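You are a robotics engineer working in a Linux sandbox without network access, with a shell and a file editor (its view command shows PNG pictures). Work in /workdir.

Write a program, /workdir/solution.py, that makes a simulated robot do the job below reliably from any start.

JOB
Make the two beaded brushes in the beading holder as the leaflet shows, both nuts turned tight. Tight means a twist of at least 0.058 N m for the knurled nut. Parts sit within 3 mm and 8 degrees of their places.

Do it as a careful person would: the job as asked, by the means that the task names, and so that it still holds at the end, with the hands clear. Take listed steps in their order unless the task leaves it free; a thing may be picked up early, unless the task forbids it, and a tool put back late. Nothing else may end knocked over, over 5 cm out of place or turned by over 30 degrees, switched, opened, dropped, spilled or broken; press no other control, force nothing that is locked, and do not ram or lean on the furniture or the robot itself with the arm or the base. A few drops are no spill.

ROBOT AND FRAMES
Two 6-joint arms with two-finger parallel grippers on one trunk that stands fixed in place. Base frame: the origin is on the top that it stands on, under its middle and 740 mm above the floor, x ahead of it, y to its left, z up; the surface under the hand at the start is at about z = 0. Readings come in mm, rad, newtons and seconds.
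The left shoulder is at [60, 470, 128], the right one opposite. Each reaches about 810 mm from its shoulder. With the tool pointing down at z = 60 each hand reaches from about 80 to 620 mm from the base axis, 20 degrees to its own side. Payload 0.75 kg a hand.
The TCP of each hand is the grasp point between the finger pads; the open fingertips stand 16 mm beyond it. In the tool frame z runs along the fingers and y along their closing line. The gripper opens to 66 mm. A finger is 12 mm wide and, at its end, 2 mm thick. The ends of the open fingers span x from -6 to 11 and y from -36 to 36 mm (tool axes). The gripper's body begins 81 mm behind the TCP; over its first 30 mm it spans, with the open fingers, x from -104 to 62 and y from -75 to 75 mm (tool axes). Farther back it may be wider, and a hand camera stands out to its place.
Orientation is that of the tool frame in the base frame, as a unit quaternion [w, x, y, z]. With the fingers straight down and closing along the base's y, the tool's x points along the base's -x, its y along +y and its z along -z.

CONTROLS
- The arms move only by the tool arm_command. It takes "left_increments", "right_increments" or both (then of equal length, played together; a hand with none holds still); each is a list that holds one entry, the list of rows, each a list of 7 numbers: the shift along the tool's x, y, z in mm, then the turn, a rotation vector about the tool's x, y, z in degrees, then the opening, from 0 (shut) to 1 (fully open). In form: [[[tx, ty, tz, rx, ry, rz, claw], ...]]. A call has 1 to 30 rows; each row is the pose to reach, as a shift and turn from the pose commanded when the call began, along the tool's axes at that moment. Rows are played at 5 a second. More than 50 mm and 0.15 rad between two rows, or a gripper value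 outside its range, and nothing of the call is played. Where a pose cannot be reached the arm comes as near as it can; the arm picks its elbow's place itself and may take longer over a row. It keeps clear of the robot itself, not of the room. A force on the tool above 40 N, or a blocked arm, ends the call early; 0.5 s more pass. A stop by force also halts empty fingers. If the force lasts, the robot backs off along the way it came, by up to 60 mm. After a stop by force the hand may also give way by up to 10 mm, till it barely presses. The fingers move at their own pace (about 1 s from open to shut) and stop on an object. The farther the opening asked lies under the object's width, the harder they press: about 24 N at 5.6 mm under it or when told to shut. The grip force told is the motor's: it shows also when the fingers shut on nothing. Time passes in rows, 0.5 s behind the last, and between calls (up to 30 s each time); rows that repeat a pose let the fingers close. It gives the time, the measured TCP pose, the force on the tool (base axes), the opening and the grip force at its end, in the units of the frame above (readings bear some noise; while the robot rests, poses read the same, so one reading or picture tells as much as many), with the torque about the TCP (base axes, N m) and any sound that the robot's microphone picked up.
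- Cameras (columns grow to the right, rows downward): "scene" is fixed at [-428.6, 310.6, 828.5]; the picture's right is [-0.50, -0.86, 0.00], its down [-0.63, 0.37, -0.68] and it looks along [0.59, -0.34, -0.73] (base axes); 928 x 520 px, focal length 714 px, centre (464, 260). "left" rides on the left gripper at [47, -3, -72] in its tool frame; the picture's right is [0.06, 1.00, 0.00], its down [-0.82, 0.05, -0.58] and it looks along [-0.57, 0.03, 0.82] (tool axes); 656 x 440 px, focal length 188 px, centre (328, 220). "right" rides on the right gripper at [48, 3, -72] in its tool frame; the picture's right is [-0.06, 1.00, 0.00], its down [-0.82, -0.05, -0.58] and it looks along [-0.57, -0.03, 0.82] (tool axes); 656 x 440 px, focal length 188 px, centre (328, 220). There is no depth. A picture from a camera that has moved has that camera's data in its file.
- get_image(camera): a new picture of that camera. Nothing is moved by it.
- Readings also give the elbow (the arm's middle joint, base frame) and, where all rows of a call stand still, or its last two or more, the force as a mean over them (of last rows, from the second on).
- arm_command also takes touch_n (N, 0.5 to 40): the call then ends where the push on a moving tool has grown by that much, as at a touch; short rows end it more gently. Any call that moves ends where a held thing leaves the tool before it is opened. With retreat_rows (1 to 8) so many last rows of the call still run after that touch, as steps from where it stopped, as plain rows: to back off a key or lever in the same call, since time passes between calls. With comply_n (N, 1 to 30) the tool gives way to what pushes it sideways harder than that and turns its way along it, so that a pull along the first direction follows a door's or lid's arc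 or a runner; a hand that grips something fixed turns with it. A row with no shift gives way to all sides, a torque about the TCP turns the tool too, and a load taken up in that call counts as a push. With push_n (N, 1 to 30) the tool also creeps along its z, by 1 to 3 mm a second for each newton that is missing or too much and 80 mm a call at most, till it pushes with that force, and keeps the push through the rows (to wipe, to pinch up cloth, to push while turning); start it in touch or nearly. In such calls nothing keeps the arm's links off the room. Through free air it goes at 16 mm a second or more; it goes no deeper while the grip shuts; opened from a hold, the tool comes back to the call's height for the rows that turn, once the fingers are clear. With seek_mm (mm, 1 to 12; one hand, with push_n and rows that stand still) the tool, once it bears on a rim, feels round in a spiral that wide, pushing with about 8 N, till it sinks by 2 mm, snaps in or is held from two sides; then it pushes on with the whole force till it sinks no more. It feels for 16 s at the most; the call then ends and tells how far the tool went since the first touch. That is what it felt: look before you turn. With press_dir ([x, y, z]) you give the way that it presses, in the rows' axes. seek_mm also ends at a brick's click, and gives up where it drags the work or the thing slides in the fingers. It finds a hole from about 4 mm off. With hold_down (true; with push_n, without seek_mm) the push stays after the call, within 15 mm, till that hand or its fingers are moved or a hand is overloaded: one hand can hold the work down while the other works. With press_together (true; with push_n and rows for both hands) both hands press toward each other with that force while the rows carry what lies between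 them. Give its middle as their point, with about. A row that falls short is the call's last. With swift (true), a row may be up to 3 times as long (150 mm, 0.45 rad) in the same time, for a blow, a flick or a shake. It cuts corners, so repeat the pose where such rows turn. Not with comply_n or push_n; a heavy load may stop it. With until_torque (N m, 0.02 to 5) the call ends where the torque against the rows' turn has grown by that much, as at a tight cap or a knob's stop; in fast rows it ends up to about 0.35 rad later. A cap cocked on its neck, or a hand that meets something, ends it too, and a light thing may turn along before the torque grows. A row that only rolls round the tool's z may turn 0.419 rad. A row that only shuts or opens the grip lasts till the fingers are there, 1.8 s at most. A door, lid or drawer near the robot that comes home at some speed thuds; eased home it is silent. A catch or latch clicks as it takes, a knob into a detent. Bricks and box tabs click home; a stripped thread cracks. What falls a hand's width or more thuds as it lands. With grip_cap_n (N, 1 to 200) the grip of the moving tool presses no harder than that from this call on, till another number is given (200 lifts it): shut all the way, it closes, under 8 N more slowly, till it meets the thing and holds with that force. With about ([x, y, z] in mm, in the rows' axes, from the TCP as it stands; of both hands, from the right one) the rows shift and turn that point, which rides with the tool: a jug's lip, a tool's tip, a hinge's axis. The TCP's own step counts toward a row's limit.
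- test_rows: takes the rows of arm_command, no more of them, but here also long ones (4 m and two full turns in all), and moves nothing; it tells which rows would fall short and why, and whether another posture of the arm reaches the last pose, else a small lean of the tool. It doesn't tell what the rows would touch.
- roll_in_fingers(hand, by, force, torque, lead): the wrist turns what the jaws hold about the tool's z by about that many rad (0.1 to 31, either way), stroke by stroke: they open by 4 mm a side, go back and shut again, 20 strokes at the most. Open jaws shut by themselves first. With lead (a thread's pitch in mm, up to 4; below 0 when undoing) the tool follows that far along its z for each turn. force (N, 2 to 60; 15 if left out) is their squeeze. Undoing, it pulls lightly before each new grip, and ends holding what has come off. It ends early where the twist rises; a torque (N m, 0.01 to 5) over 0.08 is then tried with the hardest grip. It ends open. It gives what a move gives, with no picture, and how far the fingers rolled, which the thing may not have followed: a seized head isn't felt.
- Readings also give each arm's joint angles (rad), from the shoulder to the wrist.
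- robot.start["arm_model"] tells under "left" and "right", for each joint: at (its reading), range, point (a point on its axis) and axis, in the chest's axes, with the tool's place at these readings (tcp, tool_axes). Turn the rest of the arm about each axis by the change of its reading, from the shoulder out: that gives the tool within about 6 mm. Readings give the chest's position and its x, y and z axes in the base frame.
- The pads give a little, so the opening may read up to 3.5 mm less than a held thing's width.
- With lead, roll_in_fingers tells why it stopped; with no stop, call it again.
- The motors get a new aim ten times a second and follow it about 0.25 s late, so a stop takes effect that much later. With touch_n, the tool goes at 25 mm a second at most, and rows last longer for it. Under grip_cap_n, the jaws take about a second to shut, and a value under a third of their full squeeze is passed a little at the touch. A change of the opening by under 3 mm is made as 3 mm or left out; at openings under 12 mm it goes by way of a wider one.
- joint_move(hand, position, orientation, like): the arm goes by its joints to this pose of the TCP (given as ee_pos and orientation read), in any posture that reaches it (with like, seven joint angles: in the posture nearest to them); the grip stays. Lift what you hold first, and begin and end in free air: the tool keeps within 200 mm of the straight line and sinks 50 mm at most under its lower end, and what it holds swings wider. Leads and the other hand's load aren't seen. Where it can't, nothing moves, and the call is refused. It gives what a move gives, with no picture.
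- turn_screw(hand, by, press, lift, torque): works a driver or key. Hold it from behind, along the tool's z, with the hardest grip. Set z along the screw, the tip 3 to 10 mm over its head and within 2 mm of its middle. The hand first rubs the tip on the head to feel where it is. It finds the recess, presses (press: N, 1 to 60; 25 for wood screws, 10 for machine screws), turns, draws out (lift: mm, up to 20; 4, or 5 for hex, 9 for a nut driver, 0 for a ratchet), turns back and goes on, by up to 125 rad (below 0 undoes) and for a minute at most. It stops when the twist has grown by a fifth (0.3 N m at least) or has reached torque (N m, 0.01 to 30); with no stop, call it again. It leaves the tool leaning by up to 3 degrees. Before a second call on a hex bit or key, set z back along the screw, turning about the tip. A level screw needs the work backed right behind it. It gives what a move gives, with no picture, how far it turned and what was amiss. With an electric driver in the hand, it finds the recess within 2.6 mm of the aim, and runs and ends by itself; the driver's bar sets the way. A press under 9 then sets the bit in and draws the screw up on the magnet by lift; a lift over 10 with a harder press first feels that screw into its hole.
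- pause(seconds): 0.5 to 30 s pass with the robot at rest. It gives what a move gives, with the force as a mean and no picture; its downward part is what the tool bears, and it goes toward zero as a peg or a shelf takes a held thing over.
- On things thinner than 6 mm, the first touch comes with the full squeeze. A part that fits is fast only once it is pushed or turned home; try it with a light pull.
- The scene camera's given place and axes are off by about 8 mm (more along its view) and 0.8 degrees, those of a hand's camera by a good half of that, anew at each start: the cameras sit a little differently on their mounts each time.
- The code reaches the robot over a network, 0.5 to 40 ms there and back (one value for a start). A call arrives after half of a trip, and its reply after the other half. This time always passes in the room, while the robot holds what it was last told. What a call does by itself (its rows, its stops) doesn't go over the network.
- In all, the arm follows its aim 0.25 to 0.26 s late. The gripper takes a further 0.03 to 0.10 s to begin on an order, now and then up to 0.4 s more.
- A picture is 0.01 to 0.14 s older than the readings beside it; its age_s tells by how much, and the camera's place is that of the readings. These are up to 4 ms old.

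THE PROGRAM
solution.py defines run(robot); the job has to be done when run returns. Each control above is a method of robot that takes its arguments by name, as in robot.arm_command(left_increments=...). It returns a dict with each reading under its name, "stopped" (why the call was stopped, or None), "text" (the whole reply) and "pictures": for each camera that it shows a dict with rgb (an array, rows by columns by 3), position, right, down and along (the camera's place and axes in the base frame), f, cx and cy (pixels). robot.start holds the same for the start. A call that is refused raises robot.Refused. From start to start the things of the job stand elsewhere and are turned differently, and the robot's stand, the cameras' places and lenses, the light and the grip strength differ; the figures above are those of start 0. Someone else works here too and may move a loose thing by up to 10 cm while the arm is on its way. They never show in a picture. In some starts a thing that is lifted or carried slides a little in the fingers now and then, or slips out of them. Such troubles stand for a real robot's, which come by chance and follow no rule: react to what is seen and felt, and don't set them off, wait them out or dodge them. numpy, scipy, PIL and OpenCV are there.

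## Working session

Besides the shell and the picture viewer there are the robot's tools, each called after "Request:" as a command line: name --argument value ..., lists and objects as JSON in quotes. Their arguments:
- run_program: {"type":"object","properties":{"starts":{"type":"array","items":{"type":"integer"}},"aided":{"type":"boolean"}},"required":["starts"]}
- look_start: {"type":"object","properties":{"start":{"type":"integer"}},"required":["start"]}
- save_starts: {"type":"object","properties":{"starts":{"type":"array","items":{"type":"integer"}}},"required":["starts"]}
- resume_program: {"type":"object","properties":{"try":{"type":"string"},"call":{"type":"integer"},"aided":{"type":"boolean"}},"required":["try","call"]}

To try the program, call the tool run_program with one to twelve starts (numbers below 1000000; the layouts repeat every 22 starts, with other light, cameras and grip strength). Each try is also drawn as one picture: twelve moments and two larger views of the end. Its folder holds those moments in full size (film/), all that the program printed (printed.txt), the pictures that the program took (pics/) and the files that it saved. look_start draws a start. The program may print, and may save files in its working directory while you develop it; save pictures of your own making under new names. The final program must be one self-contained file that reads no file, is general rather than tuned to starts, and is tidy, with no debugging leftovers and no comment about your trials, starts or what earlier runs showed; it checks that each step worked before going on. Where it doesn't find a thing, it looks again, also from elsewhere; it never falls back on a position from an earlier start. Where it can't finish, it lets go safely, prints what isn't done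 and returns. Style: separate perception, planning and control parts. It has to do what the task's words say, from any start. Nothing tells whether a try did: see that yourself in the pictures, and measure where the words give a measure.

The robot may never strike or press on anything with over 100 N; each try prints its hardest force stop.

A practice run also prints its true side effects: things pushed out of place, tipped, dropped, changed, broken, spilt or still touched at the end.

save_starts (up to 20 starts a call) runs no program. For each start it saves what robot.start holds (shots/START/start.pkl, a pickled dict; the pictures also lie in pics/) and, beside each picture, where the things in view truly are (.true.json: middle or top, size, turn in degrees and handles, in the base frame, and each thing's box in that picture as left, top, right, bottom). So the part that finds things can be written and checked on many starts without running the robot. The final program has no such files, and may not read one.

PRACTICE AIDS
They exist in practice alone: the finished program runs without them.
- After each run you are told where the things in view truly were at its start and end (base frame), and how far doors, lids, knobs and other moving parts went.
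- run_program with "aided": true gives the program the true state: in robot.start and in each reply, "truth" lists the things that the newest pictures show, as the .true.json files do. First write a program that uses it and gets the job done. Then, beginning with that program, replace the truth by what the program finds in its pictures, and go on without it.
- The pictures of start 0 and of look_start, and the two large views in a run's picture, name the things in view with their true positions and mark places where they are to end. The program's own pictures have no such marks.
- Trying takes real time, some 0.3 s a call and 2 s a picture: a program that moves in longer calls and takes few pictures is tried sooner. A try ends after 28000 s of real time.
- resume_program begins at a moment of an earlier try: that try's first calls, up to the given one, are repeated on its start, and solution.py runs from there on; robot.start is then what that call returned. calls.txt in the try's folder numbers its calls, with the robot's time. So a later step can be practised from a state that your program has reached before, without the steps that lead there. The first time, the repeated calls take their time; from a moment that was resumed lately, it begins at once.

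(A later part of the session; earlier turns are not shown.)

```bash
cd /workdir && cat src/34_parts.py src/36_stock.py
```

```text
# ======================================================================================================
# PERCEPTION: fitting shapes to pictures
# ======================================================================================================

class Silhouette:
    """The convex outline of one piece of a shape in a picture."""

    def __init__(self, corners, pixels, tint, depth):
        hull = cv2.convexHull(pixels.astype(np.float32), returnPoints=False)[:, 0]
        loop = np.r_[hull, hull[0]]
        sides = np.diff(pixels[loop], axis=0)
        self.loop, self.tint, self.depth = corners[loop], tint, depth
        self.normals = unit(sides)[:, ::-1] * (1, -1)
        self.limits = np.sum(self.normals * pixels[hull], axis=1)
        self.run = np.r_[0, np.cumsum(length(sides))]

    def marks(self):
        """Points spread evenly along it, in the shape's frame, with the outward normals in the picture."""
        count = int(np.clip(self.run[-1] / 2, 24, 70))
        along = (np.arange(count) + 0.5) / count * self.run[-1]
        points = np.stack([np.interp(along, self.run, column) for column in self.loop.T], axis=-1)
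        return points, self.normals[np.searchsorted(self.run, along) - 1]

    def covers(self, pixels):
        return (pixels @ self.normals.T - self.limits).max(axis=1) < 1


def outline(view, kind, pose):
    """For each piece of a thing: its tint, the points of its outline that no nearer piece hides and no
    like piece surrounds, their pixels, and their normals."""
    eye, silhouettes = place(inverse(pose) @ view.pose), []
    for corners, tint in zip(kind.shape.pieces, kind.tints):
        pixels = view.project(carry(pose, corners))
        if not np.isnan(pixels).any():
            depth = np.abs(corners[:, Z].mean() - eye[Z]) - np.ptp(corners[:, Z]) / 2
            silhouettes.append(Silhouette(corners, pixels, tint, depth))
    for own in silhouettes:
        points, normals = own.marks()
        pixels = view.project(carry(pose, points))
        free = view.shows(pixels, 3)
        for other in silhouettes:
            if other is not own and (other.depth < own.depth or other.tint == own.tint):
                free &= ~other.covers(pixels + normals)
        if free.any():
            yield own.tint, points[free], pixels[free], normals[free]


def contrast(first, second):
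    """How much two colours differ; tint counts more than shade."""
    change = first - second
    along = np.sum(change * unit(first + second), axis=-1)
    return np.sqrt((0.3 * along) ** 2 + np.maximum(np.sum(change ** 2, axis=-1) - along ** 2, 0))


def outline_edges(view, tint, pixels, normals, reach):
    """Offsets from an outline to the edges at which a thing stands out from the table or the wood, or
    else at which its tint ends; and which of the outline's points are not lost to the black robot."""
    offsets, (inner, before, after, outer) = profiles(view, pixels, normals, reach)
    inner, outer, strength = Colours(inner), Colours(outer), contrast(before, after)
    stands_out = (length(inner.tint - outer.tint) > 0.07) | (inner.light > 1.25 * outer.light)
    on_backdrop = best_edges(offsets, strength, stands_out & outer.backdrop & (inner.light > 20), 2.0)
    on_clutter = best_edges(offsets, strength, inner.are(tint) & ~outer.are(tint) & ~outer.black, 3.0)
    open_to_view = ~outer.black[:, len(offsets) // 2]
    return np.where(open_to_view, np.where(np.isnan(on_backdrop), on_clutter, on_backdrop), np.nan), open_to_view


def find_bore(view, pixel, radius, reach):
    """The darkest spot of a bore's size near a pixel, and how dark it is against its surround (0 to 1)."""
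    steps = np.arange(-np.ceil(reach + 2.5 * radius), np.ceil(reach + 2.5 * radius) + 0.1, 0.5)
    offsets = grid(steps, steps).reshape(len(steps), len(steps), 2)
    light = sample(view.colour, pixel + offsets).max(axis=-1)
    size = 2 * int(2.4 * radius) + 1
    closed = cv2.morphologyEx(light, cv2.MORPH_CLOSE, cv2.getStructuringElement(cv2.MORPH_ELLIPSE, (size + 6, size + 6)))
    depth = 1 - (light + 5) / (closed + 5)
    smooth = cv2.GaussianBlur(depth, (0, 0), radius) * (length(offsets) <= reach)
    peak = np.unravel_index(np.argmax(smooth), smooth.shape)
    middle = offsets[peak]
    for _ in range(3):
        weights = np.clip(depth / (smooth[peak] + 1e-6) - 0.35, 0, 0.4) * (length(offsets - middle) < 1.5 * radius) + 1e-9
        middle = np.tensordot(weights, offsets, 2) / weights.sum()
    return pixel + middle, float(smooth[peak])


@dataclass
class End:
    """The end of a part that faces a camera, and the darkest spot that the picture shows near it."""
    view: View
    point: np.ndarray
    has_bore: bool
    pixel: np.ndarray
    darkness: float

    @classmethod
    def seen(cls, view, shape, pose, reach):
        facing = axis_of(pose, Z) @ unit(view.eye - place(pose))
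        point = np.sign(facing) * (shape.height / 2 - BORE_MOUTH_DEPTH) * UP
        pixel = view.project(carry(pose, [point]))[0]
        if shape is BRUSH or abs(facing) < 0.45 or not view.shows(pixel):
            return None
        radius = BORE_RADIUS * view.focal / length(place(pose) - view.eye)
        return cls(view, point, np.sign(facing) in shape.mouths, *find_bore(view, pixel, radius, reach))

    def miss(self, pose):
        return self.view.project(carry(pose, [self.point]))[..., 0, :] - self.pixel

    def support(self, pose):
        dark = np.clip((self.darkness - 0.25) / 0.2, -1, 1)
        return (dark if length(self.miss(pose)) < 2 else -1.0) if self.has_bore else -dark


def displaced(pose, steps):
    """A pose shifted, and turned about its own middle, along the axes of the frame it is given in."""
    return shift(*place(pose)) @ nudge(steps) @ shift(*-place(pose)) @ pose


@dataclass
class Match:
    """How a kind of thing fits the pictures: its pose, the share of its outline that lies on edges, and
    the support for its bore being where the pose has it, from -1 to 1."""
    kind: Kind
    pose: np.ndarray
    outline: float = 0.0
    bore: float = 0.0

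    @property
    def score(self):
        return self.outline + 0.3 * self.bore


def fit_shape(views, kind, pose, spread, floor=None, reaches=(6, 3, 2)):
    """Moves a thing until it fits the pictures. Spread tells how far the pose may be off; a thing that
    rests on a floor keeps in touch with that height."""
    values, prior, shape = np.zeros(6), np.diag(np.array(spread, float) ** -2), kind.shape
    for reach in reaches:
        current, edges, open_count = displaced(pose, values), [], 0
        for view in views:
            for tint, points, pixels, normals in outline(view, kind, current):
                found, open_to_view = outline_edges(view, tint, pixels, normals, reach)
                good, open_count = np.isfinite(found), open_count + open_to_view.sum()
                edges.append((view, points[good], (pixels + found[:, None] * normals)[good], normals[good]))
        edge_count = sum(len(edge[1]) for edge in edges)
        if edge_count < 4:
            return Match(kind, pose)
        ends = [end for end in (End.seen(view, shape, current, reach + 1) for view in views) if end]

        def residuals(steps):
            poses = displaced(pose, steps)
            rows = [np.sum((view.project(carry(poses, points)) - pixels) * normals, axis=-1)
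                    for view, points, pixels, normals in edges]
            rows += [np.tile(end.miss(poses), 5) for end in ends if end.has_bore and end.darkness > 0.3]
            if floor is not None:
                rows.append(np.tile((place(poses)[:, Z] - shape.reach_down(poses) - floor)[:, None], 30))
            return np.concatenate(rows, axis=-1)

        values, errors, _ = robust_fit(residuals, values, prior, 0.3 * reach, rounds=3)
    pose = displaced(pose, values)
    on_edges = np.exp(-0.5 * (errors[:edge_count] / 0.7) ** 2).sum()
    return Match(kind, pose, on_edges / (open_count + 4), sum(end.support(pose) for end in ends) / max(len(ends), 1))


def inner_points(corners):
    """Points well inside a piece."""
    middle = corners.mean(axis=0)
    return middle + (corners[::max(len(corners) // 24, 1)] - middle) * 0.7


def tint_share(views, kind, poses, piece=0):
    """How much of a piece of a thing shows its tint where these poses have it."""
    points = carry(poses, inner_points(kind.shape.pieces[piece]))
    colours = [Colours(sample(view.colour, view.project(points))) for view in views]
    shown = sum(each.are(kind.tints[piece]).sum(axis=-1) for each in colours)
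    return shown / (sum((~each.black).sum(axis=-1) for each in colours) + 3)


# ======================================================================================================
# PERCEPTION: telling loose things apart
# ======================================================================================================

def is_upright(kind, pose):
    """Whether a part stands ready to go onto a rod."""
    return max(-mouth * pose[Z, Z] for mouth in kind.shape.mouths or (0,)) > np.cos(6 * DEG)


def standing_turns(shape):
    if shape is NUT:
        return turn(Y, np.array([0, np.pi]))
    return turn(Z, np.arange(0, 90, 22.5) * DEG if shape is CUBE else np.zeros(1))


def lying_turns(shape):
    return turn(Z, np.arange(0, 360 if shape is NUT else 180, 22.5) * DEG) @ turn(Y, np.pi / 2)


def leaning_turns(shape):
    return turn(Z, np.arange(0, 360, 45) * DEG) @ turn(Y, 30 * DEG)


def refit(views, kind, pose, floor):
    """Fits a thing anew that is known to lie about so. Only what leans on something may change its slant."""
    shape, slanting = kind.shape, 3 * DEG < np.arcsin(min(abs(pose[Z, Z]), 1)) < 87 * DEG
    if shape is BRUSH:
        level = length(axis_of(pose, Z)[:2]) * 0.04 + 0.01
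        return fit_shape(views, kind, pose, (5, 5, 2, level, level, 0.1), None, (8, 5, 3, 2))
    spin = 0.3 if shape is CUBE or abs(pose[Z, Z]) < 0.99 else 0.001
    if slanting:
        return fit_shape(views, kind, pose, (5, 5, 3, 0.3, 0.3, spin))
    return fit_shape(views, kind, pose, (5, 5, 1, 0.003, 0.003, spin), floor)


def golden_support(views, match):
    """How far the colour inside a golden part speaks for its kind: the yellow bead is plain and vivid."""
    if match.kind.tint != "golden":
        return 0.0
    inside = carry(match.pose, inner_points(match.kind.shape.corners))
    tints = chroma(np.vstack([sample(view.colour, view.project(inside)) for view in views]))
    yellowness = (-np.median(tints.sum(axis=1)) - 0.45) / 0.1
    return 0.1 * np.clip(yellowness, -1, 1) * (1 if match.kind.shape is BARREL else -1)


def identify_part(views, tint, spot, floor):
    """The match that explains best what lies at a place: standing, lying or, with several views, leaning."""
    kinds = [kind for kind in KINDS.values() if kind.tint == tint and kind.shape is not BRUSH]
    stances = [(standing_turns, 0, 0.06), (lying_turns, 0, 0.0)] + [(leaning_turns, 2, -0.12)] * (len(views) > 1)
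    ranked = []
    for turns_of, raised, favour in stances:
        for kind in kinds:
            for pose in kind.shape.resting(turns_of(kind.shape), spot[X], spot[Y], floor + raised):
                match = refit(views, kind, pose, floor)
                upside_down = match.pose[Z, Z] < -0.9
                ranked.append((match.score + golden_support(views, match) + favour - 0.2 * upside_down, match))
        best = max(ranked, key=lambda entry: entry[0])[1]
        if best.outline > 0.5 and best.bore > 0.5 and (best.kind.shape is not NUT or turns_of is lying_turns):
            break
    return best


def identify_brush(views, kind, spot, floor, cradles):
    """The best match of a brush whose bristles are at a place, in a cradle or lying on the floor."""
    turns = turn(Z, np.arange(0, 360, 8) * DEG) @ turn(Y, np.pi / 2)
    middle = views[0].at_height(views[0].project([spot])[0], floor + 12)
    poses = np.concatenate([cradles, shift(*middle) @ turns @ shift(z=-BRISTLES_MIDDLE)])
    shares = np.minimum(tint_share(views, kind, poses, 0), 1.5 * tint_share(views, kind, poses, 1))
    shares[:len(cradles)] *= 1.3 * (length(carry(cradles, [BRISTLES_MIDDLE * UP])[:, 0] - spot) < 45)
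    matches = [refit(views, kind, poses[i], floor) for i in np.argsort(-shares)[:3] if shares[i] > 0.3]
    return max(matches, key=lambda match: match.outline, default=Match(kind, poses[0]))


def find_held(view, kind, guess):
    """Fits a held thing, which may slide and pivot between the fingers; all is given in the tool frame."""
    spread = (3, 1, 3, 0.02, 0.1, 0.02) if kind.shape is BRUSH else (3, 0.4, 3, 0.01, 0.1, 0.01)
    return fit_shape([view], kind, guess, spread, None, (8, 5, 3, 2))
# ======================================================================================================
# PERCEPTION: the stock of loose things
# ======================================================================================================

@dataclass(eq=False)
class Thing:
    """A loose thing: what it seems to be, where, how well it fitted and from how far that was seen."""
    kind: Kind
    pose: np.ndarray
    quality: float
    distance: float
    inspected: bool = False

    @property
    def middle(self):
        return carry(self.pose, [-15 * UP * (self.kind.shape is BRUSH)])[0]

    @property
    def solids(self):
        return solids_of(self.kind, self.pose)


def solids_of(kind, pose):
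    """A loose thing as an obstacle."""
    shape = kind.shape
    if shape is BRUSH:
        return [Solid(kind.name, pose @ shift(z=-HEAD_LENGTH / 2), (8, 13.5, HEAD_LENGTH / 2)),
                Solid(kind.name, pose @ shift(z=COLLAR_TOP / 2), (13.5, 13.5, COLLAR_TOP / 2), True),
                Solid("rod", pose @ shift(z=ROD_TIP / 2), (2, 2, ROD_TIP / 2), True)]
    return [Solid(kind.name, pose, (shape.width / 2, shape.width / 2, shape.height / 2), shape is not CUBE)]


def in_sight(eyes, spots, solids, margin=0.0):
    """Whether the lines from eyes to spots pass all solids by a margin."""
    eyes, spots = np.broadcast_arrays(eyes, spots)
    points = spots[..., None, :] + (eyes - spots)[..., None, :] * np.linspace(0, 1, 18)[:, None] ** 1.5
    return distances(solids, points).min(axis=(-1, -2)) > margin


@dataclass
class Sighting:
    """A patch of a tint that has the size of a part and lies on the table or the wood."""
    view: View
    tint: str
    spot: np.ndarray
    floor: float

    @property
    def distance(self):
        return length(self.spot - self.view.eye)


def sightings(view, station, solids):
    """The sightings in a picture, less those that lie on or behind any of the solids."""
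    for tint in sorted({kind.tint for kind in KINDS.values()}):
        mask = cv2.morphologyEx(view.colours.are(tint).astype(np.uint8), cv2.MORPH_OPEN, np.ones((3, 3), np.uint8))
        count, labels, boxes, middles = cv2.connectedComponentsWithStats(mask)
        for label in range(1, count):
            ray = view.rays(middles[label])
            if ray[Z] > -0.4 or not view.shows(middles[label], 6):
                continue
            floor = next((z for z in map(top_of, WOODWORK) if floor_under(station, view.at_height(middles[label], z + 9)) == z), 0.0)
            spot, square_on = view.at_height(middles[label], floor + 9), ray @ axis_of(view.pose, Z)
            scale = length(spot - view.eye) / view.focal * square_on
            left, top, width, height, area = boxes[label]
            if not 40 < area * scale ** 2 * square_on < 1700 or max(width, height) * scale * square_on > 70:
                continue
            pad = int(9 / scale) + 3
            window = np.s_[max(top - pad, 0):top + height + pad, max(left - pad, 0):left + width + pad]
            away = ndimage.distance_transform_edt(labels[window] != label)
            surround = view.colours.backdrop[window][(away > pad / 2) & (away <= pad)]
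            if surround.sum() > 0.4 * len(surround) and in_sight(view.eye, spot, solids, 2.0):
                yield Sighting(view, tint, spot, floor)


class Stock:
    """The loose things as they were last seen."""
    RANGE = 420.0

    def __init__(self):
        self.things = []

    def of_kind(self, kind):
        """Inspected things come first, then those that fitted best."""
        found = [thing for thing in self.things if thing.kind is kind]
        return sorted(found, key=lambda thing: (not thing.inspected, -thing.quality))

    def mistakable_for(self, kind):
        return [thing for thing in self.things if thing.kind.tint == kind.tint and not thing.inspected]

    def forget(self, thing):
        self.things = [each for each in self.things if each is not thing]

    def enter(self, thing):
        """Adds a thing in the place of any that it overlaps."""
        self.things = [each for each in self.things if distances(thing.solids, each.middle).min() > 3] + [thing]

    def explaining(self, sighting):
        """The thing that a sighting belongs to, if any."""
        line = sighting.spot + unit(sighting.view.eye - sighting.spot) * np.arange(-6, 30, 6)[:, None]
        return next((thing for thing in self.things if distances(thing.solids, line).min() < 4
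                     and (sighting.tint in thing.kind.tints or thing.inspected or thing.kind.shape is BRUSH)), None)

    def update(self, views, station, solids):
        """Enters what the pictures show newly, or from much nearer than before."""
        seen = [each for view in views for each in sightings(view, station, solids) if each.distance < self.RANGE]
        brushes = {kind.tint: kind for kind in KINDS.values() if kind.shape is BRUSH}
        seen.sort(key=lambda each: (each.tint not in brushes, each.distance))
        refuted = []
        for sighting in seen:
            known = self.explaining(sighting)
            if known and (known.inspected or known.distance < 1.5 * sighting.distance):
                continue
            if sum(each.tint == sighting.tint and length(each.spot - sighting.spot) < 12 for each in refuted) > 1:
                continue
            alike = [each.view for each in seen if each.tint == sighting.tint and length(each.spot - sighting.spot) < 12]
            alike = list({id(view): view for view in [sighting.view] + alike}.values())[:2]
            match = identify(alike, sighting.tint, sighting.spot, station)
            if match:
                self.enter(Thing(match.kind, match.pose, match.score, sighting.distance))
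            else:
                refuted.append(sighting)


def identify(views, tint, spot, station):
    """The match of whatever of this tint lies at a place; None if nothing fits."""
    floor = floor_under(station, spot)
    for kind in KINDS.values():
        if kind.tint == tint and kind.shape is BRUSH:
            match = identify_brush(views, kind, spot, floor, station @ CRADLES)
            if match.outline > 0.3:
                return match
    if tint == "brown":
        return None
    match = identify_part(views, tint, spot, floor)
    return match if match.outline > 0.3 and match.score > 0.25 and tint_share(views, match.kind, match.pose) > 0.15 else None
```

```bash
cd /workdir && cat src/40_paths.py src/42_grasps.py
```

```text
# ======================================================================================================
# PLANNING: clearance and paths
# ======================================================================================================

def balls(xs, ys, zs, radius):
    """Rows of x, y, z and radius."""
    return grid(xs, ys, zs, radius)


def finger_balls():
    """One finger, with y counted from its gripping face at the tip."""
    profile = np.array([  # z, least x, most x, inner y, outer y
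        (-81, -20, 20, 7, 28), (-60, -20, 20, 7, 28), (-40, -25, 30, 5, 27), (-20, -17, 20, 3, 19),
        (0, -7, 13, 1.5, 9), (16, -1, 10, 0, 2.6)], float).T
    rows = []
    for z in (14.7, 10, 4, -4, -14, -26, -42, -62):
        low, high, inner, outer = (np.interp(z, profile[0], column) for column in profile[1:])
        radius = (outer - inner) / 2
        rows.append(balls(np.linspace(low + radius, high - radius, 3), inner + radius, z, radius))
    return np.vstack(rows)


FINGER_BALLS = finger_balls()
BODY_BALLS = np.vstack([
    balls((-22, -5, 12), np.linspace(-63, 63, 8), -87, 17),
    balls((-22, -3), (-12, 12), -117, 25),
    balls((-93, -68), (-10, 10), (-106, -127), 20),
    balls((33, 51), 0, -84, 17),
    balls(0, 0, (-150, -175, -200), 40)])
SUPPORTS = ("board", "rest", "stack")


def hand_balls(opening):
    finger = FINGER_BALLS + (0, opening / 2, 0, 0)
    return np.vstack([finger, finger * (1, -1, 1, 1), BODY_BALLS])


def link_balls(chain, elbow, wrist):
    """Places and radii of balls that fill the upper arm and the forearm."""
    along = np.linspace(0, 1, 7)[:, None]
    upper = chain.shoulder + (elbow - chain.shoulder)[..., None, :] * along[3:]
    fore = elbow[..., None, :] + (wrist - elbow)[..., None, :] * along[1:-1]
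    return np.concatenate([upper, fore], axis=-2), np.r_[[58.0] * 4, [42.0] * 5]


def arm_solids(chain, joints):
    """An arm as an obstacle to the other."""
    elbow, wrist, tool = chain.frames(joints)
    return [cylinder("arm", chain.shoulder, elbow, 65), cylinder("arm", elbow, wrist, 50),
            Solid("arm", tool @ shift(0, 0, -110), (40, 40, 128)), Solid("arm", tool @ shift(-22, 0, -105), (86, 76, 36)),
            Solid("arm", tool @ shift(0, 0, -40), (30, 62, 56))]


@dataclass
class Space:
    """The room that one arm has, with this opening and with a load given as balls in the tool frame."""
    chain: Chain
    solids: list
    opening: float
    load: np.ndarray = field(default_factory=lambda: np.zeros((0, 4)))

    def ball_gaps(self, joints):
        """For each posture, the gaps of all balls to all solids and, last, to the table; in portions."""
        shape = np.vstack([hand_balls(self.opening), self.load])
        for part in np.array_split(np.nan_to_num(joints).reshape(-1, 6), joints.size // 600 + 1):
            elbow, wrist, tool = self.chain.frames(part)
            links, link_radii = link_balls(self.chain, elbow, wrist)
            points = np.concatenate([carry(tool, shape[:, :3]), links], axis=-2)
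            apart = np.concatenate([distances(self.solids, points), points[..., Z:]], axis=-1)
            yield apart - np.r_[shape[:, 3], link_radii][:, None]

    def gaps(self, joints):
        """For each posture, the least gap to each solid and to the table."""
        return np.concatenate([gaps.min(axis=-2) for gaps in self.ball_gaps(joints)]).reshape(joints.shape[:-1] + (-1,))

    def split_gaps(self, joints):
        """The least gap, without and with those of the fingers' ends to whatever a thing may rest on."""
        supports = np.array([solid.name in SUPPORTS for solid in self.solids] + [True])
        ends = np.nonzero(hand_balls(self.opening)[:, Z] > -20)[0]
        rows = []
        for gaps in self.ball_gaps(joints):
            least = gaps.min(axis=(1, 2))
            gaps[:, ends[:, None], supports] = np.inf
            gaps[:, ends] *= 2.5
            rows.append((gaps.min(axis=(1, 2)), least))
        return [np.concatenate(column).reshape(joints.shape[:-1]) for column in zip(*rows)]

    def clearance(self, joints):
        """The least gap to anything; far below zero for a posture that the arm can't take."""
        return np.where(self.chain.ease(joints) < 0, -999.0, self.gaps(joints).min(axis=-1))


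JOINT_LEVERS = np.array([450.0, 450.0, 380.0, 280.0, 280.0, 220.0])


def between(first, second, spacing=14.0):
    """Postures from one to another, straight through the joints' space."""
    return np.linspace(first, second, int(length((second - first) * JOINT_LEVERS) / spacing) + 2)


def straight(chain, first, second, spacing=4.0):
    """Postures that take the tool along a straight line."""
    spin = gap(first, second)[3:]
    count = int(max(length(place(second) - place(first)), 200 * length(spin)) / spacing) + 2
    poses = first @ nudge(np.linspace(np.zeros(6), np.r_[0, 0, 0, spin], count))
    poses[:, :3, 3] = np.linspace(place(first), place(second), count)
    return chain.solve(poses)


def detours(chain, start, goal):
    """Postures above and beside the direct way, through which a path may lead."""
    direct = chain.tool(np.linspace(start, goal, 5))
    inward = unit((chain.shoulder - place(direct)) * (1, 1, 0))
    poses = [shift(*(inward * pull + UP * lift).T) @ direct for lift, pull in grid((0, 45, 110, 190), (-70, 0, 70, 160))]
    postures = chain.solve(np.concatenate(poses))
    spun = [np.c_[postures[:, :5], np.full(len(postures), end[5])] for end in (start, goal)]
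    return np.vstack([postures] + spun)


def plan_path(space, start, goal, margin=22.0):
    """A short path that keeps the margin, but for its ends where these have less; None if there is none."""
    ends = np.array([start, goal])
    end_gaps = space.gaps(ends)

    def is_free(postures):
        from_ends = length((postures[:, None] - ends) * JOINT_LEVERS)[..., None]
        needed = np.minimum(margin, (end_gaps - 1.5 + 0.06 * from_ends).min(axis=1))
        return np.all(space.gaps(postures) >= needed, axis=-1)

    if is_free(between(start, goal)).all():
        return ends
    nodes = detours(space.chain, start, goal)
    nodes = nodes[space.chain.ease(nodes) > 0]
    nodes = np.vstack([ends, nodes[is_free(nodes)]])
    costs = length((nodes[:, None] - nodes) * JOINT_LEVERS) + 40
    costs[0, 1] = costs[1, 0] = 0
    checked = set()
    for _ in range(400):
        _, previous = dijkstra(costs, indices=1, return_predecessors=True)
        if previous[0] < 0:
            break
        route = [0]
        while route[-1] != 1:
            route.append(previous[route[-1]])
        for a, b in set(zip(route, route[1:])) - checked:
            postures = between(nodes[a], nodes[b])
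            free = is_free(postures)
            if not free.all():
                worst = postures[~free][np.sum(~free) // 2]
                costs[passes_near(nodes, worst, 12.0)] = 0
                costs[a, b] = costs[b, a] = 0
                break
            checked.add((a, b))
        else:
            return nodes[route]
    return None


def passes_near(nodes, posture, distance):
    """Which straight ways between two nodes come this near to a posture."""
    offsets = (nodes - posture) * JOINT_LEVERS
    products = offsets @ offsets.T
    own = np.diag(products)
    spans = own[:, None] + own - 2 * products + 1e-6
    along = np.clip((own[:, None] - products) / spans, 0, 1)
    return own[:, None] - 2 * along * (own[:, None] - products) + along ** 2 * spans < distance ** 2


def tool_down(position, yaw, tilt=0.0):
    """A pose of the tool that points down. Its camera looks toward the heading yaw; a tilt above zero
    swings the fingers that way too, and the body back over the camera's side."""
    position = np.asarray(position, float)
    return on_table(position[..., X], position[..., Y], yaw, position[..., Z]) @ turn(Y, np.pi - tilt)
# ======================================================================================================
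# PLANNING: grasps
# ======================================================================================================

HOVER = 42.0
FINGER_ROOM = 14.0
ROD_GRIP_HEIGHTS = (20.0, 27.0)


def load_balls(shape, held):
    """A held thing as balls in the tool frame."""
    if shape is BRUSH:
        own = np.vstack([balls(0, (-5, 5), np.arange(-52, 0, 11), 8), balls(0, 0, np.arange(10, ROD_TIP, 9), 3)])
    else:
        own = balls(0, 0, 0, min(shape.width, shape.height) / 2)
    return np.c_[carry(held, own[:, :3]), own[:, 3]]


def spins(shape, step=15):
    """Turns about its own axis that leave a shape as it is."""
    return turn(Z, np.arange(0, 360, {CUBE: 90, BRUSH: 180}.get(shape, step)) * DEG)


def equivalents(shape, pose):
    """All frames that describe a thing as it lies."""
    if shape not in (CUBE, BRUSH) and abs(pose[Z, Z]) < 0.99:
        pose = pointing(place(pose), axis_of(pose, Z))
    frames = pose @ spins(shape)
    return np.concatenate([frames, frames @ turn(Y, np.pi)]) if shape.bored else frames


def holds(shape):
    """Ways to hold a thing, as its pose in the tool frame, each with a cost."""
    if shape is BRUSH:
        return [(shift(FINGERTIP[X], 0, 9) @ turn(Y, tilt * DEG - np.pi) @ shift(z=-height), abs(abs(tilt) - 48) / 4 + height / 7)
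                for tilt in (-62, -55, -48, -41, -34, 34, 41, 48, 55, 62) for height in ROD_GRIP_HEIGHTS]
    result = []
    for tilt in np.array((0, 12, -12, 22, -22, 32, -32, 41, -41, 49, -49)) * DEG:
        past_middle = min(6.0, (shape.height / 2 - 1.8 - 5 * abs(np.sin(tilt))) / np.cos(tilt))
        along = 0.0 if shape is NUT else FINGERTIP[X]
        result.append((shift(along, 0, FINGERTIP[Z] - max(past_middle, 1.5)) @ turn(Y, tilt - np.pi), abs(tilt) / DEG / 2.5))
    return result


@dataclass
class Transfer:
    """A way to move a thing: how it is held, and the tool's poses on taking it and on setting it down."""
    held: np.ndarray
    take: np.ndarray
    put: np.ndarray
    cost: float


def crowding(space, tools, lifts):
    """A cost for each pose of the tool that is reached straight from above, through the given heights
    over it: infinite where something is in the way, and small where there is room all round."""
    postures = space.chain.solve(shift(z=np.array(lifts)[:, None]) @ tools)
    ease = space.chain.ease(postures).min(axis=0)
    possible = (ease > 0) & (axis_of(tools, Z)[:, Z] < -0.42) & (np.abs(axis_of(tools, Y)[:, Z]) < 0.2)
    possible &= np.ptp(np.nan_to_num(postures), axis=0).max(axis=-1) < 1.2
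    costs = np.full(len(tools), np.inf)
    if possible.any():
        body, tips = (gaps.min(axis=0) for gaps in space.split_gaps(postures[:, possible]))
        costs[possible] = np.where((body > 3) & (tips > 0), 0, np.inf) + np.maximum(22 - body, 0) ** 2 / 12
    return costs + 25 * np.maximum(0.3 - ease, 0)


def plan_transfers(taking, putting, shape, pose, goals, descent, ways=None):
    """Transfers of a thing to any of the goals, cheapest first. Taking and putting are the arm's spaces
    then; descent is how far above the goal the straight way down begins."""
    frames, transfers = equivalents(shape, pose), []
    for held, cost in holds(shape) if ways is None else ways:
        takes, puts = frames @ inverse(held), goals @ inverse(held)
        take_costs = crowding(taking, takes, (0, 14, HOVER))
        if np.isinf(take_costs.min()):
            continue
        put_costs = crowding(putting, puts, np.linspace(0, descent, 4))
        take_joints, put_joints = (np.nan_to_num(taking.chain.solve(tools)) for tools in (takes, puts))
        total = cost + take_costs[:, None] + put_costs + np.abs(take_joints[:, None, 5] - put_joints[:, 5]) * 0.6
        for i, j in enumerate(np.argmin(total, axis=1)):
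            if np.isfinite(total[i, j]):
                transfers.append(Transfer(held, takes[i], puts[j], total[i, j]))
    return sorted(transfers, key=lambda transfer: transfer.cost)
```

```bash
cd /workdir && cat src/50_control.py src/60_bench.py devhook.py build.py load.py
```

```text
# ======================================================================================================
# CONTROL
# ======================================================================================================

class Interrupted(Trouble):
    """A move has ended before its goal."""


def reading_pose(reading, hand):
    pose = shift(*reading[f"{hand}_ee_pos"])
    pose[:3, :3] = Rotation.from_quat(np.roll(reading[f"{hand}_orientation"], -1)).as_matrix()
    return pose


def timed(chain, postures, speed):
    """Rows along a dense path, at a share of the top speed, with a soft start and a soft end."""
    steps = gap(*(chain.tool(part) for part in (postures[:-1], postures[1:])))
    progress = np.r_[0, np.cumsum(np.maximum(length(steps[:, :3]) / 40, length(steps[:, 3:]) / 0.12) / speed + 1e-9)]
    count = int(np.ceil(progress[-1] + min(1.6, progress[-1])))
    pace = np.minimum(1, 0.35 * np.minimum(np.arange(count), np.arange(count)[::-1]) + 0.3)
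    while progress[-1] > pace.sum():
        pace = np.insert(pace, len(pace) // 2, pace.max())
    marks = np.cumsum(pace) / pace.sum() * progress[-1]
    return np.stack([np.interp(marks, progress, column) for column in postures.T], axis=-1)


class Arm:
    """Moves one arm by its true joint angles. Each joint rests short of its aim, by its sag and by its
    friction against the way it last went; the aim leads by that much, and what is left is learnt."""
    SAG = np.array([0.0, 3.6e-3, 3.0e-3, 0.0, 0.0, 0.0])
    FRICTION = np.array([3.5e-3, 10e-3, 9e-3, 6e-3, 6e-3, 6e-3])
    LOADED_FRICTION = np.array([0.0, 1.3e-3, 1.0e-3, 0.0, 0.0, 0.0])
    STILL = 0.9e-3

    def __init__(self, robot, name):
        self.robot, self.name = robot, name
        start = robot.start
        self.nominal = Chain(start["arm_model"][name], start["chest position"][Z])
        given_seat = inverse(reading_pose(start, name)) @ picture_pose(start["pictures"][name])
        self.calibration = Calibration(self.nominal, given_seat)
        self.chain = self.calibration.chain
        self.table_colour = None
        self.learnt = np.zeros((3, 6))
        self.way = np.zeros(6, int)
        self.take_reading(start)
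        self.opening = self.width
        self.aim, self.aim_is_known = self.read, False

    def take_reading(self, reply):
        """The joint angles are refined by the TCP's place, which is told more finely."""
        self.reply = {key: value for key, value in reply.items() if key != "pictures"}
        joints = np.array(reply[f"{self.name}_joint angles"])[JOINTS]
        position, jacobian = slopes(lambda q: place(self.nominal.tool(q)), joints)
        self.read = joints + np.linalg.pinv(jacobian) @ (reply[f"{self.name}_ee_pos"] - position)
        self.width = reply[f"{self.name}_grip_width"]

    @property
    def joints(self):
        return self.read + self.calibration.error(self.read)

    @property
    def tool(self):
        return self.chain.tool(self.joints)

    def call(self, control, **arguments):
        reply = getattr(self.robot, control)(**arguments)
        self.take_reading(reply)
        return reply

    def look(self):
        picture = self.robot.get_image(camera=self.name)["pictures"][self.name]
        view = View.of(picture, self.calibration.camera(self.read), self.table_colour)
        self.table_colour = view.table
        return view

    def lead(self, joints, way):
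        weight = self.chain.weight(joints)
        friction = self.FRICTION + self.LOADED_FRICTION * np.abs(weight)
        return -self.SAG * weight + way * friction + self.learnt[way, np.arange(6)]

    def lose_aim(self):
        self.aim, self.aim_is_known = self.read, False
        self.way = np.zeros(6, int)

    def restore_aim(self):
        """In free air: commands a pose outright, so that increments count from a known one again."""
        if not self.aim_is_known:
            self.aim = self.read + self.lead(self.read, self.way)
            pose = self.nominal.tool(self.aim)
            self.call("joint_move", hand=self.name, position=place(pose).tolist(),
                      orientation=np.roll(Rotation.from_matrix(pose[:3, :3]).as_quat(), 1).tolist(),
                      like=np.insert(self.aim, 2, 0.0).tolist())
            self.aim_is_known = True

    def increments(self, aims, base):
        steps = gap(self.chain.tool(base), self.chain.tool(aims))
        for before, step in zip(steps, steps[1:]):
            other_way = step[3:] - 2 * np.pi * unit(step[3:])
            step[3:] = min((step[3:], other_way), key=lambda spin: length(spin - before[3:]))
        claw = np.full(len(steps), np.clip(self.opening / FULL_OPENING, 0, 1))
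        return {f"{self.name}_increments": [np.c_[steps[:, :3], steps[:, 3:] / DEG, claw].tolist()]}

    def send(self, aims, **options):
        """Plays rows of aims, each call of them within half a turn of its start."""
        aims = self.within_row_limits(aims)
        for part in np.array_split(aims, (len(aims) - 1) // 24 + 1):
            reply = self.call("arm_command", **self.increments(part, self.aim), **options)
            self.aim = part[-1]
            if reply["stopped"] or "out of reach" in reply["text"]:
                self.lose_aim()
                raise Interrupted(reply["stopped"] or "out of reach")

    def within_row_limits(self, aims):
        rows = [self.aim]
        for aim in aims:
            step = gap(*self.chain.tool(np.array([rows[-1], aim])))
            count = int(max(length(step[:3]) / 47, length(step[3:]) / 0.14)) + 1
            rows.extend(np.linspace(rows[-1], aim, count + 1)[1:])
        return np.array(rows[1:])

    def follow(self, postures, learn=True, **options):
        """Plays one row for each posture. Leave learn off where the tool may touch something."""
        wanted = self.calibration.as_read(postures)
        ways, anchor, way = [], self.read.copy(), np.zeros(6, int)
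        for row in wanted:
            moves = np.abs(row - anchor) > self.STILL
            way = np.where(moves, np.sign(row - anchor), way).astype(int)
            anchor = np.where(moves, row, anchor)
            ways.append(way)
        self.send(wanted + self.lead(wanted, np.array(ways)), **options)
        self.way = way
        if learn and self.aim_is_known:
            self.learnt[way, np.arange(6)] += np.clip(wanted[-1] - self.read, -0.012, 0.012) * np.abs(way) * (0.8 if len(postures) < 3 else 0.3)
            self.learnt[0] = self.learnt[1:].mean(axis=0)

    def travel(self, path, speed=1.0):
        self.restore_aim()
        legs = [timed(self.chain, between(a, b, 4.0), speed) for a, b in zip(path, path[1:])]
        self.follow(np.vstack(legs))

    def glide(self, goal, speed=0.4, learn=True, **options):
        """Takes the tool straight to a pose."""
        postures = straight(self.chain, self.tool, goal)
        if np.isnan(postures).any() or np.abs(np.diff(postures, axis=0)).max() > 0.5:
            raise Interrupted("out of reach")
        self.follow(timed(self.chain, postures, speed), learn, **options)

    def miss(self, goal):
        """How far the fingertips are from where a pose puts them, in base axes."""
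        return (carry(goal, [FINGERTIP]) - carry(self.tool, [FINGERTIP]))[0]

    def settle(self, goal, across=0.6, upright=1.5, tries=5):
        """Corrects the tool until it is at a pose; tells whether it got there."""
        for attempt in range(tries + 1):
            miss = self.miss(goal)
            if length(miss[:2]) <= across and abs(miss[Z]) <= upright:
                return True
            if attempt < tries:
                self.follow(self.chain.solve(goal)[None])
        return False

    def grip(self, opening, **options):
        """Sets the opening and waits for the fingers; gives the width that they come to."""
        self.opening = opening
        self.send(self.aim[None], **options)
        return self.width

    def refuses(self, postures):
        """Whether the robot itself would fall short on a way through these postures."""
        aims = self.calibration.as_read(postures)
        return "fall short" in str(self.robot.test_rows(**self.increments(aims, self.aim)))
# ======================================================================================================
# JOB
# ======================================================================================================

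class Bench:
    """The two arms and what is known of the table."""

    def __init__(self, robot):
        self.robot = robot
        self.arms = {name: Arm(robot, name) for name in ("left", "right")}
        self.station = self.leaflet = self.surveyor = None
        self.open_sockets = True

    # ---- what is in the way

    def other(self, arm):
        return next(each for each in self.arms.values() if each is not arm)

    def furniture(self):
        feet = [solid.moved(shift(*arm.chain.shoulder[:2])) for arm in self.arms.values() for solid in ARM_FOOT]
        station = [solid.moved(self.station) for solid in (*WOODWORK, *FITTINGS)]
        return station + [solid.moved(self.leaflet) for solid in LEAFLET] + list(POST) + feet

    def space(self, arm, opening=None):
        other = self.other(arm)
        solids = self.furniture() + arm_solids(other.chain, other.joints)
        return Space(arm.chain, solids, arm.opening if opening is None else opening)

    def go(self, arm, goal, speed=1.0):
        path = plan_path(self.space(arm), arm.joints, goal)
        if path is None:
            raise Trouble(f"the {arm.name} arm finds no way")
        arm.travel(path, speed)

    def park(self, arm):
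        side = np.sign(arm.chain.shoulder[Y])
        self.go(arm, arm.chain.solve(tool_down(arm.chain.shoulder * (1, 1, 0) + (220, -20 * side, 230), 0.0)))

    # ---- getting to know the table

    def scene(self):
        picture = self.robot.get_image(camera="scene")["pictures"]["scene"]
        return View.of(picture, picture_pose(picture))

    def find_furniture(self):
        scene = self.scene()
        self.station, _ = find_station([scene])
        self.leaflet, _ = find_leaflet([scene], self.station)
        self.surveyor = Surveyor(self.station, {name: arm.calibration for name, arm in self.arms.items()})

    def calibrate(self, arm):
        """Looks at the station from several postures and gives the pictures with the joints' readings."""
        side = np.sign(carry(inverse(self.station), [arm.chain.shoulder])[0, Y])
        shots = []
        for along, height, yaw, tilt in CALIBRATION_VIEWS:
            middle = carry(self.station, [(0, side * along, height)])[0]
            mirror = np.sign(arm.chain.shoulder[Y])
            yaw = heading(middle - arm.chain.shoulder) + mirror * yaw
            poses = np.array([tool_down(middle + offset, yaw, tilt) for offset in VIEW_SHIFTS])
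            postures = arm.chain.solve(poses)
            roomy = self.space(arm).clearance(postures) > 40
            if not roomy.any():
                continue
            self.go(arm, postures[np.argmax(roomy)])
            view = arm.look()
            fix = fix_camera(view, *self.surveyor.expect(arm.name, arm.read), self.open_sockets)
            if fix:
                self.surveyor.add(arm.name, arm.read, fix)
                self.leaflet = self.surveyor.station() @ inverse(self.station) @ self.leaflet
                self.station = self.surveyor.station()
            shots.append((arm, arm.read, view))
        return shots


# Along the station toward the arm, the TCP's height, the yaw from the arm's own heading, and the tilt.
CALIBRATION_VIEWS = [(along, height, yaw * DEG, tilt * DEG) for along, height, yaw, tilt in (
    (230, 210, 0, -10), (230, 150, 70, -15), (150, 160, 140, -10), (60, 170, 70, 5), (30, 180, 0, -5),
    (170, 130, 0, 25), (130, 150, -70, 10), (120, 170, -130, -10), (150, 150, 0, -30), (260, 80, 0, 0))]
VIEW_SHIFTS = sorted(grid((0, -30, 30, -60, 60), (0, -40, 40), (0, 30, 60, 100)), key=length)


# ---------------------------------------------------------------- dev only
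import pickle, time, sys, traceback, io
np.set_printoptions(precision=2, suppress=True, linewidth=190)
_LOG = open('log.txt', 'w')
def log(*a):
    print(f'[{_D.n} {_D.clock:.0f}s]', *a, file=_LOG, flush=True)
class _Dev:
    n = 0; clock = 0; calls = []; notes = []; truth = {}
_D = _Dev()
class _Proxy:
    def __init__(s, r):
        s._r = r; s.start = r.start; s.Refused = r.Refused
        _D.calls.append(('start', None, s._slim(r.start)))
    def _slim(s, o):
        o = dict(o)
        if 'pictures' in o: o['pictures'] = {c: {k: v for k, v in p.items() if k != 'rgb'} for c, p in o['pictures'].items()}
        for t in o.get('truth') or []: _D.truth[t['name']] = t
        return o
    def __getattr__(s, name):
        if name.startswith('_'): raise AttributeError(name)
        def f(**k):
            _D.n += 1
            o = getattr(s._r, name)(**k)
            _D.calls.append((name, k, s._slim(o))); _D.clock = o.get('clock', _D.clock)
            if o.get('stopped'): log('STOPPED', name, o['stopped'])
            if name not in ('get_image', 'test_rows'):
                for l in o['text'].split('\n'):
                    if not l.startswith(('left_', 'right_', 'chest', 'clock', 'left joints allow', 'right joints allow', 'truth')) and l.strip(): log('TEXT', name, l[:300])
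            return o
        return f
class _P(pickle.Pickler):
    def persistent_id(s, o):
        if isinstance(o, _Proxy): return ('robot',)
        if isinstance(o, Kind): return ('kind', o.name)
        if isinstance(o, Shape): return ('class', next(k for k in ('ROUND','DISC','BARREL','CUBE','NUT','BRUSH') if globals()[k] is o))
        if isinstance(o, type) and globals().get(o.__name__) is o and o.__module__ == __name__: return ('class', o.__name__)
    def reducer_override(s, o):
        if isinstance(o, View): return View, (o.rgb, o.focal, o.centre, o.pose, o.table)
        return NotImplemented
class _U(pickle.Unpickler):
    def persistent_load(s, p): return _D.proxy if p[0] == 'robot' else KINDS[p[1]] if p[0] == 'kind' else globals()[p[1]]
def dump(o, f):
    with open(f, 'wb') as h: _P(h).dump(o)
def note(kind, **k):
    _D.notes.append(dict(kind=kind, n=_D.n, **k))
def checkpoint(job, name):
    dump((job, _D.n), f'ck_{name}.pkl'); log('CHECKPOINT', name, 'call', _D.n)
def restore(path):
    job, _D.n = _U(open(path, 'rb')).load(); return job
def _wrap(cls, name, after):
    f = cls[name] if isinstance(cls, dict) else getattr(cls, name)
    def g(*a, **k):
        r = f(*a, **k); after(r, *a, **k); return r
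    if isinstance(cls, dict): cls[name] = g
    else: setattr(cls, name, g)
_wrap(Arm, 'look', lambda v, a: note('view', hand=a.name, read=a.read.copy(), pose=v.pose, table=v.table, width=a.width, tool=a.tool))
_wrap(Arm, 'follow', lambda r, a, P, learn=True, **k: note('follow', hand=a.name, read=a.read.copy(), aim=a.aim.copy(), way=a.way.copy(), known=a.aim_is_known, learn=learn, rows=len(P), err=P[-1] - a.joints, miss=a.miss(a.chain.tool(P[-1])), weight=a.chain.weight(a.read)))
_real_run = globals().get('run')
def run(robot):
    _D.proxy = _Proxy(robot); t = time.time()
    try:
        dev_main(_D.proxy)
    except BaseException:
        traceback.print_exc(file=_LOG); _LOG.flush(); print(traceback.format_exc()[-700:])
    finally:
        dump((_D.calls, _D.notes), 'log.pkl'); print(f'calls {_D.n} clock {_D.clock:.0f} real {time.time() - t:.0f}')
"""python build.py [dev experiment file]"""
import glob, sys
text='\n\n'.join(open(f).read() for f in sorted(glob.glob('/workdir/src/*.py')))
if len(sys.argv)>1: text+=open('/workdir/devhook.py').read()+'\n'+''.join(open(f).read() for f in sys.argv[1:])
compile(text,'solution.py','exec'); open('/workdir/solution.py','w').write(text); print(len(text.split('\n')),'lines')
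"""dev: exec the sources into one namespace"""
import glob, sys, types, pickle, json
m=types.ModuleType('sol'); sys.modules['sol']=m
for f in sorted(glob.glob('/workdir/src/*.py')): exec(compile(open(f).read(),f,'exec'),m.__dict__)
globals().update({k:v for k,v in m.__dict__.items() if not k.startswith('__')})
from sheet import sheet
np.set_printoptions(precision=2,suppress=True,linewidth=190)
class U(pickle.Unpickler):
    def find_class(s,mod,name):
        if mod.split('.')[0] not in('numpy','builtins','collections','scipy','copyreg') and name in m.__dict__: return m.__dict__[name]
        return super().find_class(mod,name)
def unp(f): return U(open(f,'rb')).load()
def truth0(s):
    th={}
    for f in glob.glob(f'/workdir/shots/{s}/pics/*.true.json'):
        for t in json.load(open(f))['things']: th[t['name'],tuple(t['centre'])]=t
    return list(th.values())
class U2(pickle.Unpickler):
    def persistent_load(s,p): return None if p[0]=='robot' else KINDS[p[1]] if p[0]=='kind' else m.__dict__[p[1]]
def unp(f): return U2(open(f,'rb')).load()
def rundir(r):
    return r if '/' in r else sorted(glob.glob(f'/workdir/runs/*_start{r}' if r.isdigit() else f'/workdir/runs/{r}'))[-1]
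def loadlog(r): return unp(rundir(r)+'/log.pkl')
import functools
@functools.cache
def picfiles(d):
    calls,notes=unp(d+'/log.pkl'); files=sorted((f for f in glob.glob(d+'/pics/*.png') if not f.split('/')[-1].startswith('000')),key=lambda f:int(f.split('/')[-1].split('_')[0]))
    hand=[f for f in files if 'scene' not in f]; V=[n for n in notes if n['kind']=='view']
    return {n['n']:f for n,f in zip(V[::-1],hand[::-1])} if len(hand)>=len(V) else {n['n']:f for n,f in zip(V,hand)}
def getview(r,nt,cal=None):
    rgb=cv2.imread(picfiles(rundir(r))[nt['n']])[:,:,::-1].copy()
    return View(rgb,187.7,np.array([327.5,219.5]),nt['pose'] if cal is None else cal.camera(nt['read']),nt['table'])
def crop(v,u,h=32,s=2,pts=(),gamma=1):
    x,y=np.int32(np.round(u)); im=cv2.resize(cv2.copyMakeBorder(v.rgb[:,:,::-1],200,200,200,200,0)[y+200-h:y+201+h,x+200-h:x+201+h],None,fx=s,fy=s,interpolation=cv2.INTER_CUBIC)
    if gamma!=1: im=np.uint8(255*(im/255)**gamma)
    for P,c in pts:
        for p in np.reshape(P,(-1,2)):
            if np.isfinite(p).all(): cv2.circle(im,np.int32(((p-[x-h,y-h]+.5)*s-.5)*16),12,c,-1,cv2.LINE_AA,4)
    return im
```

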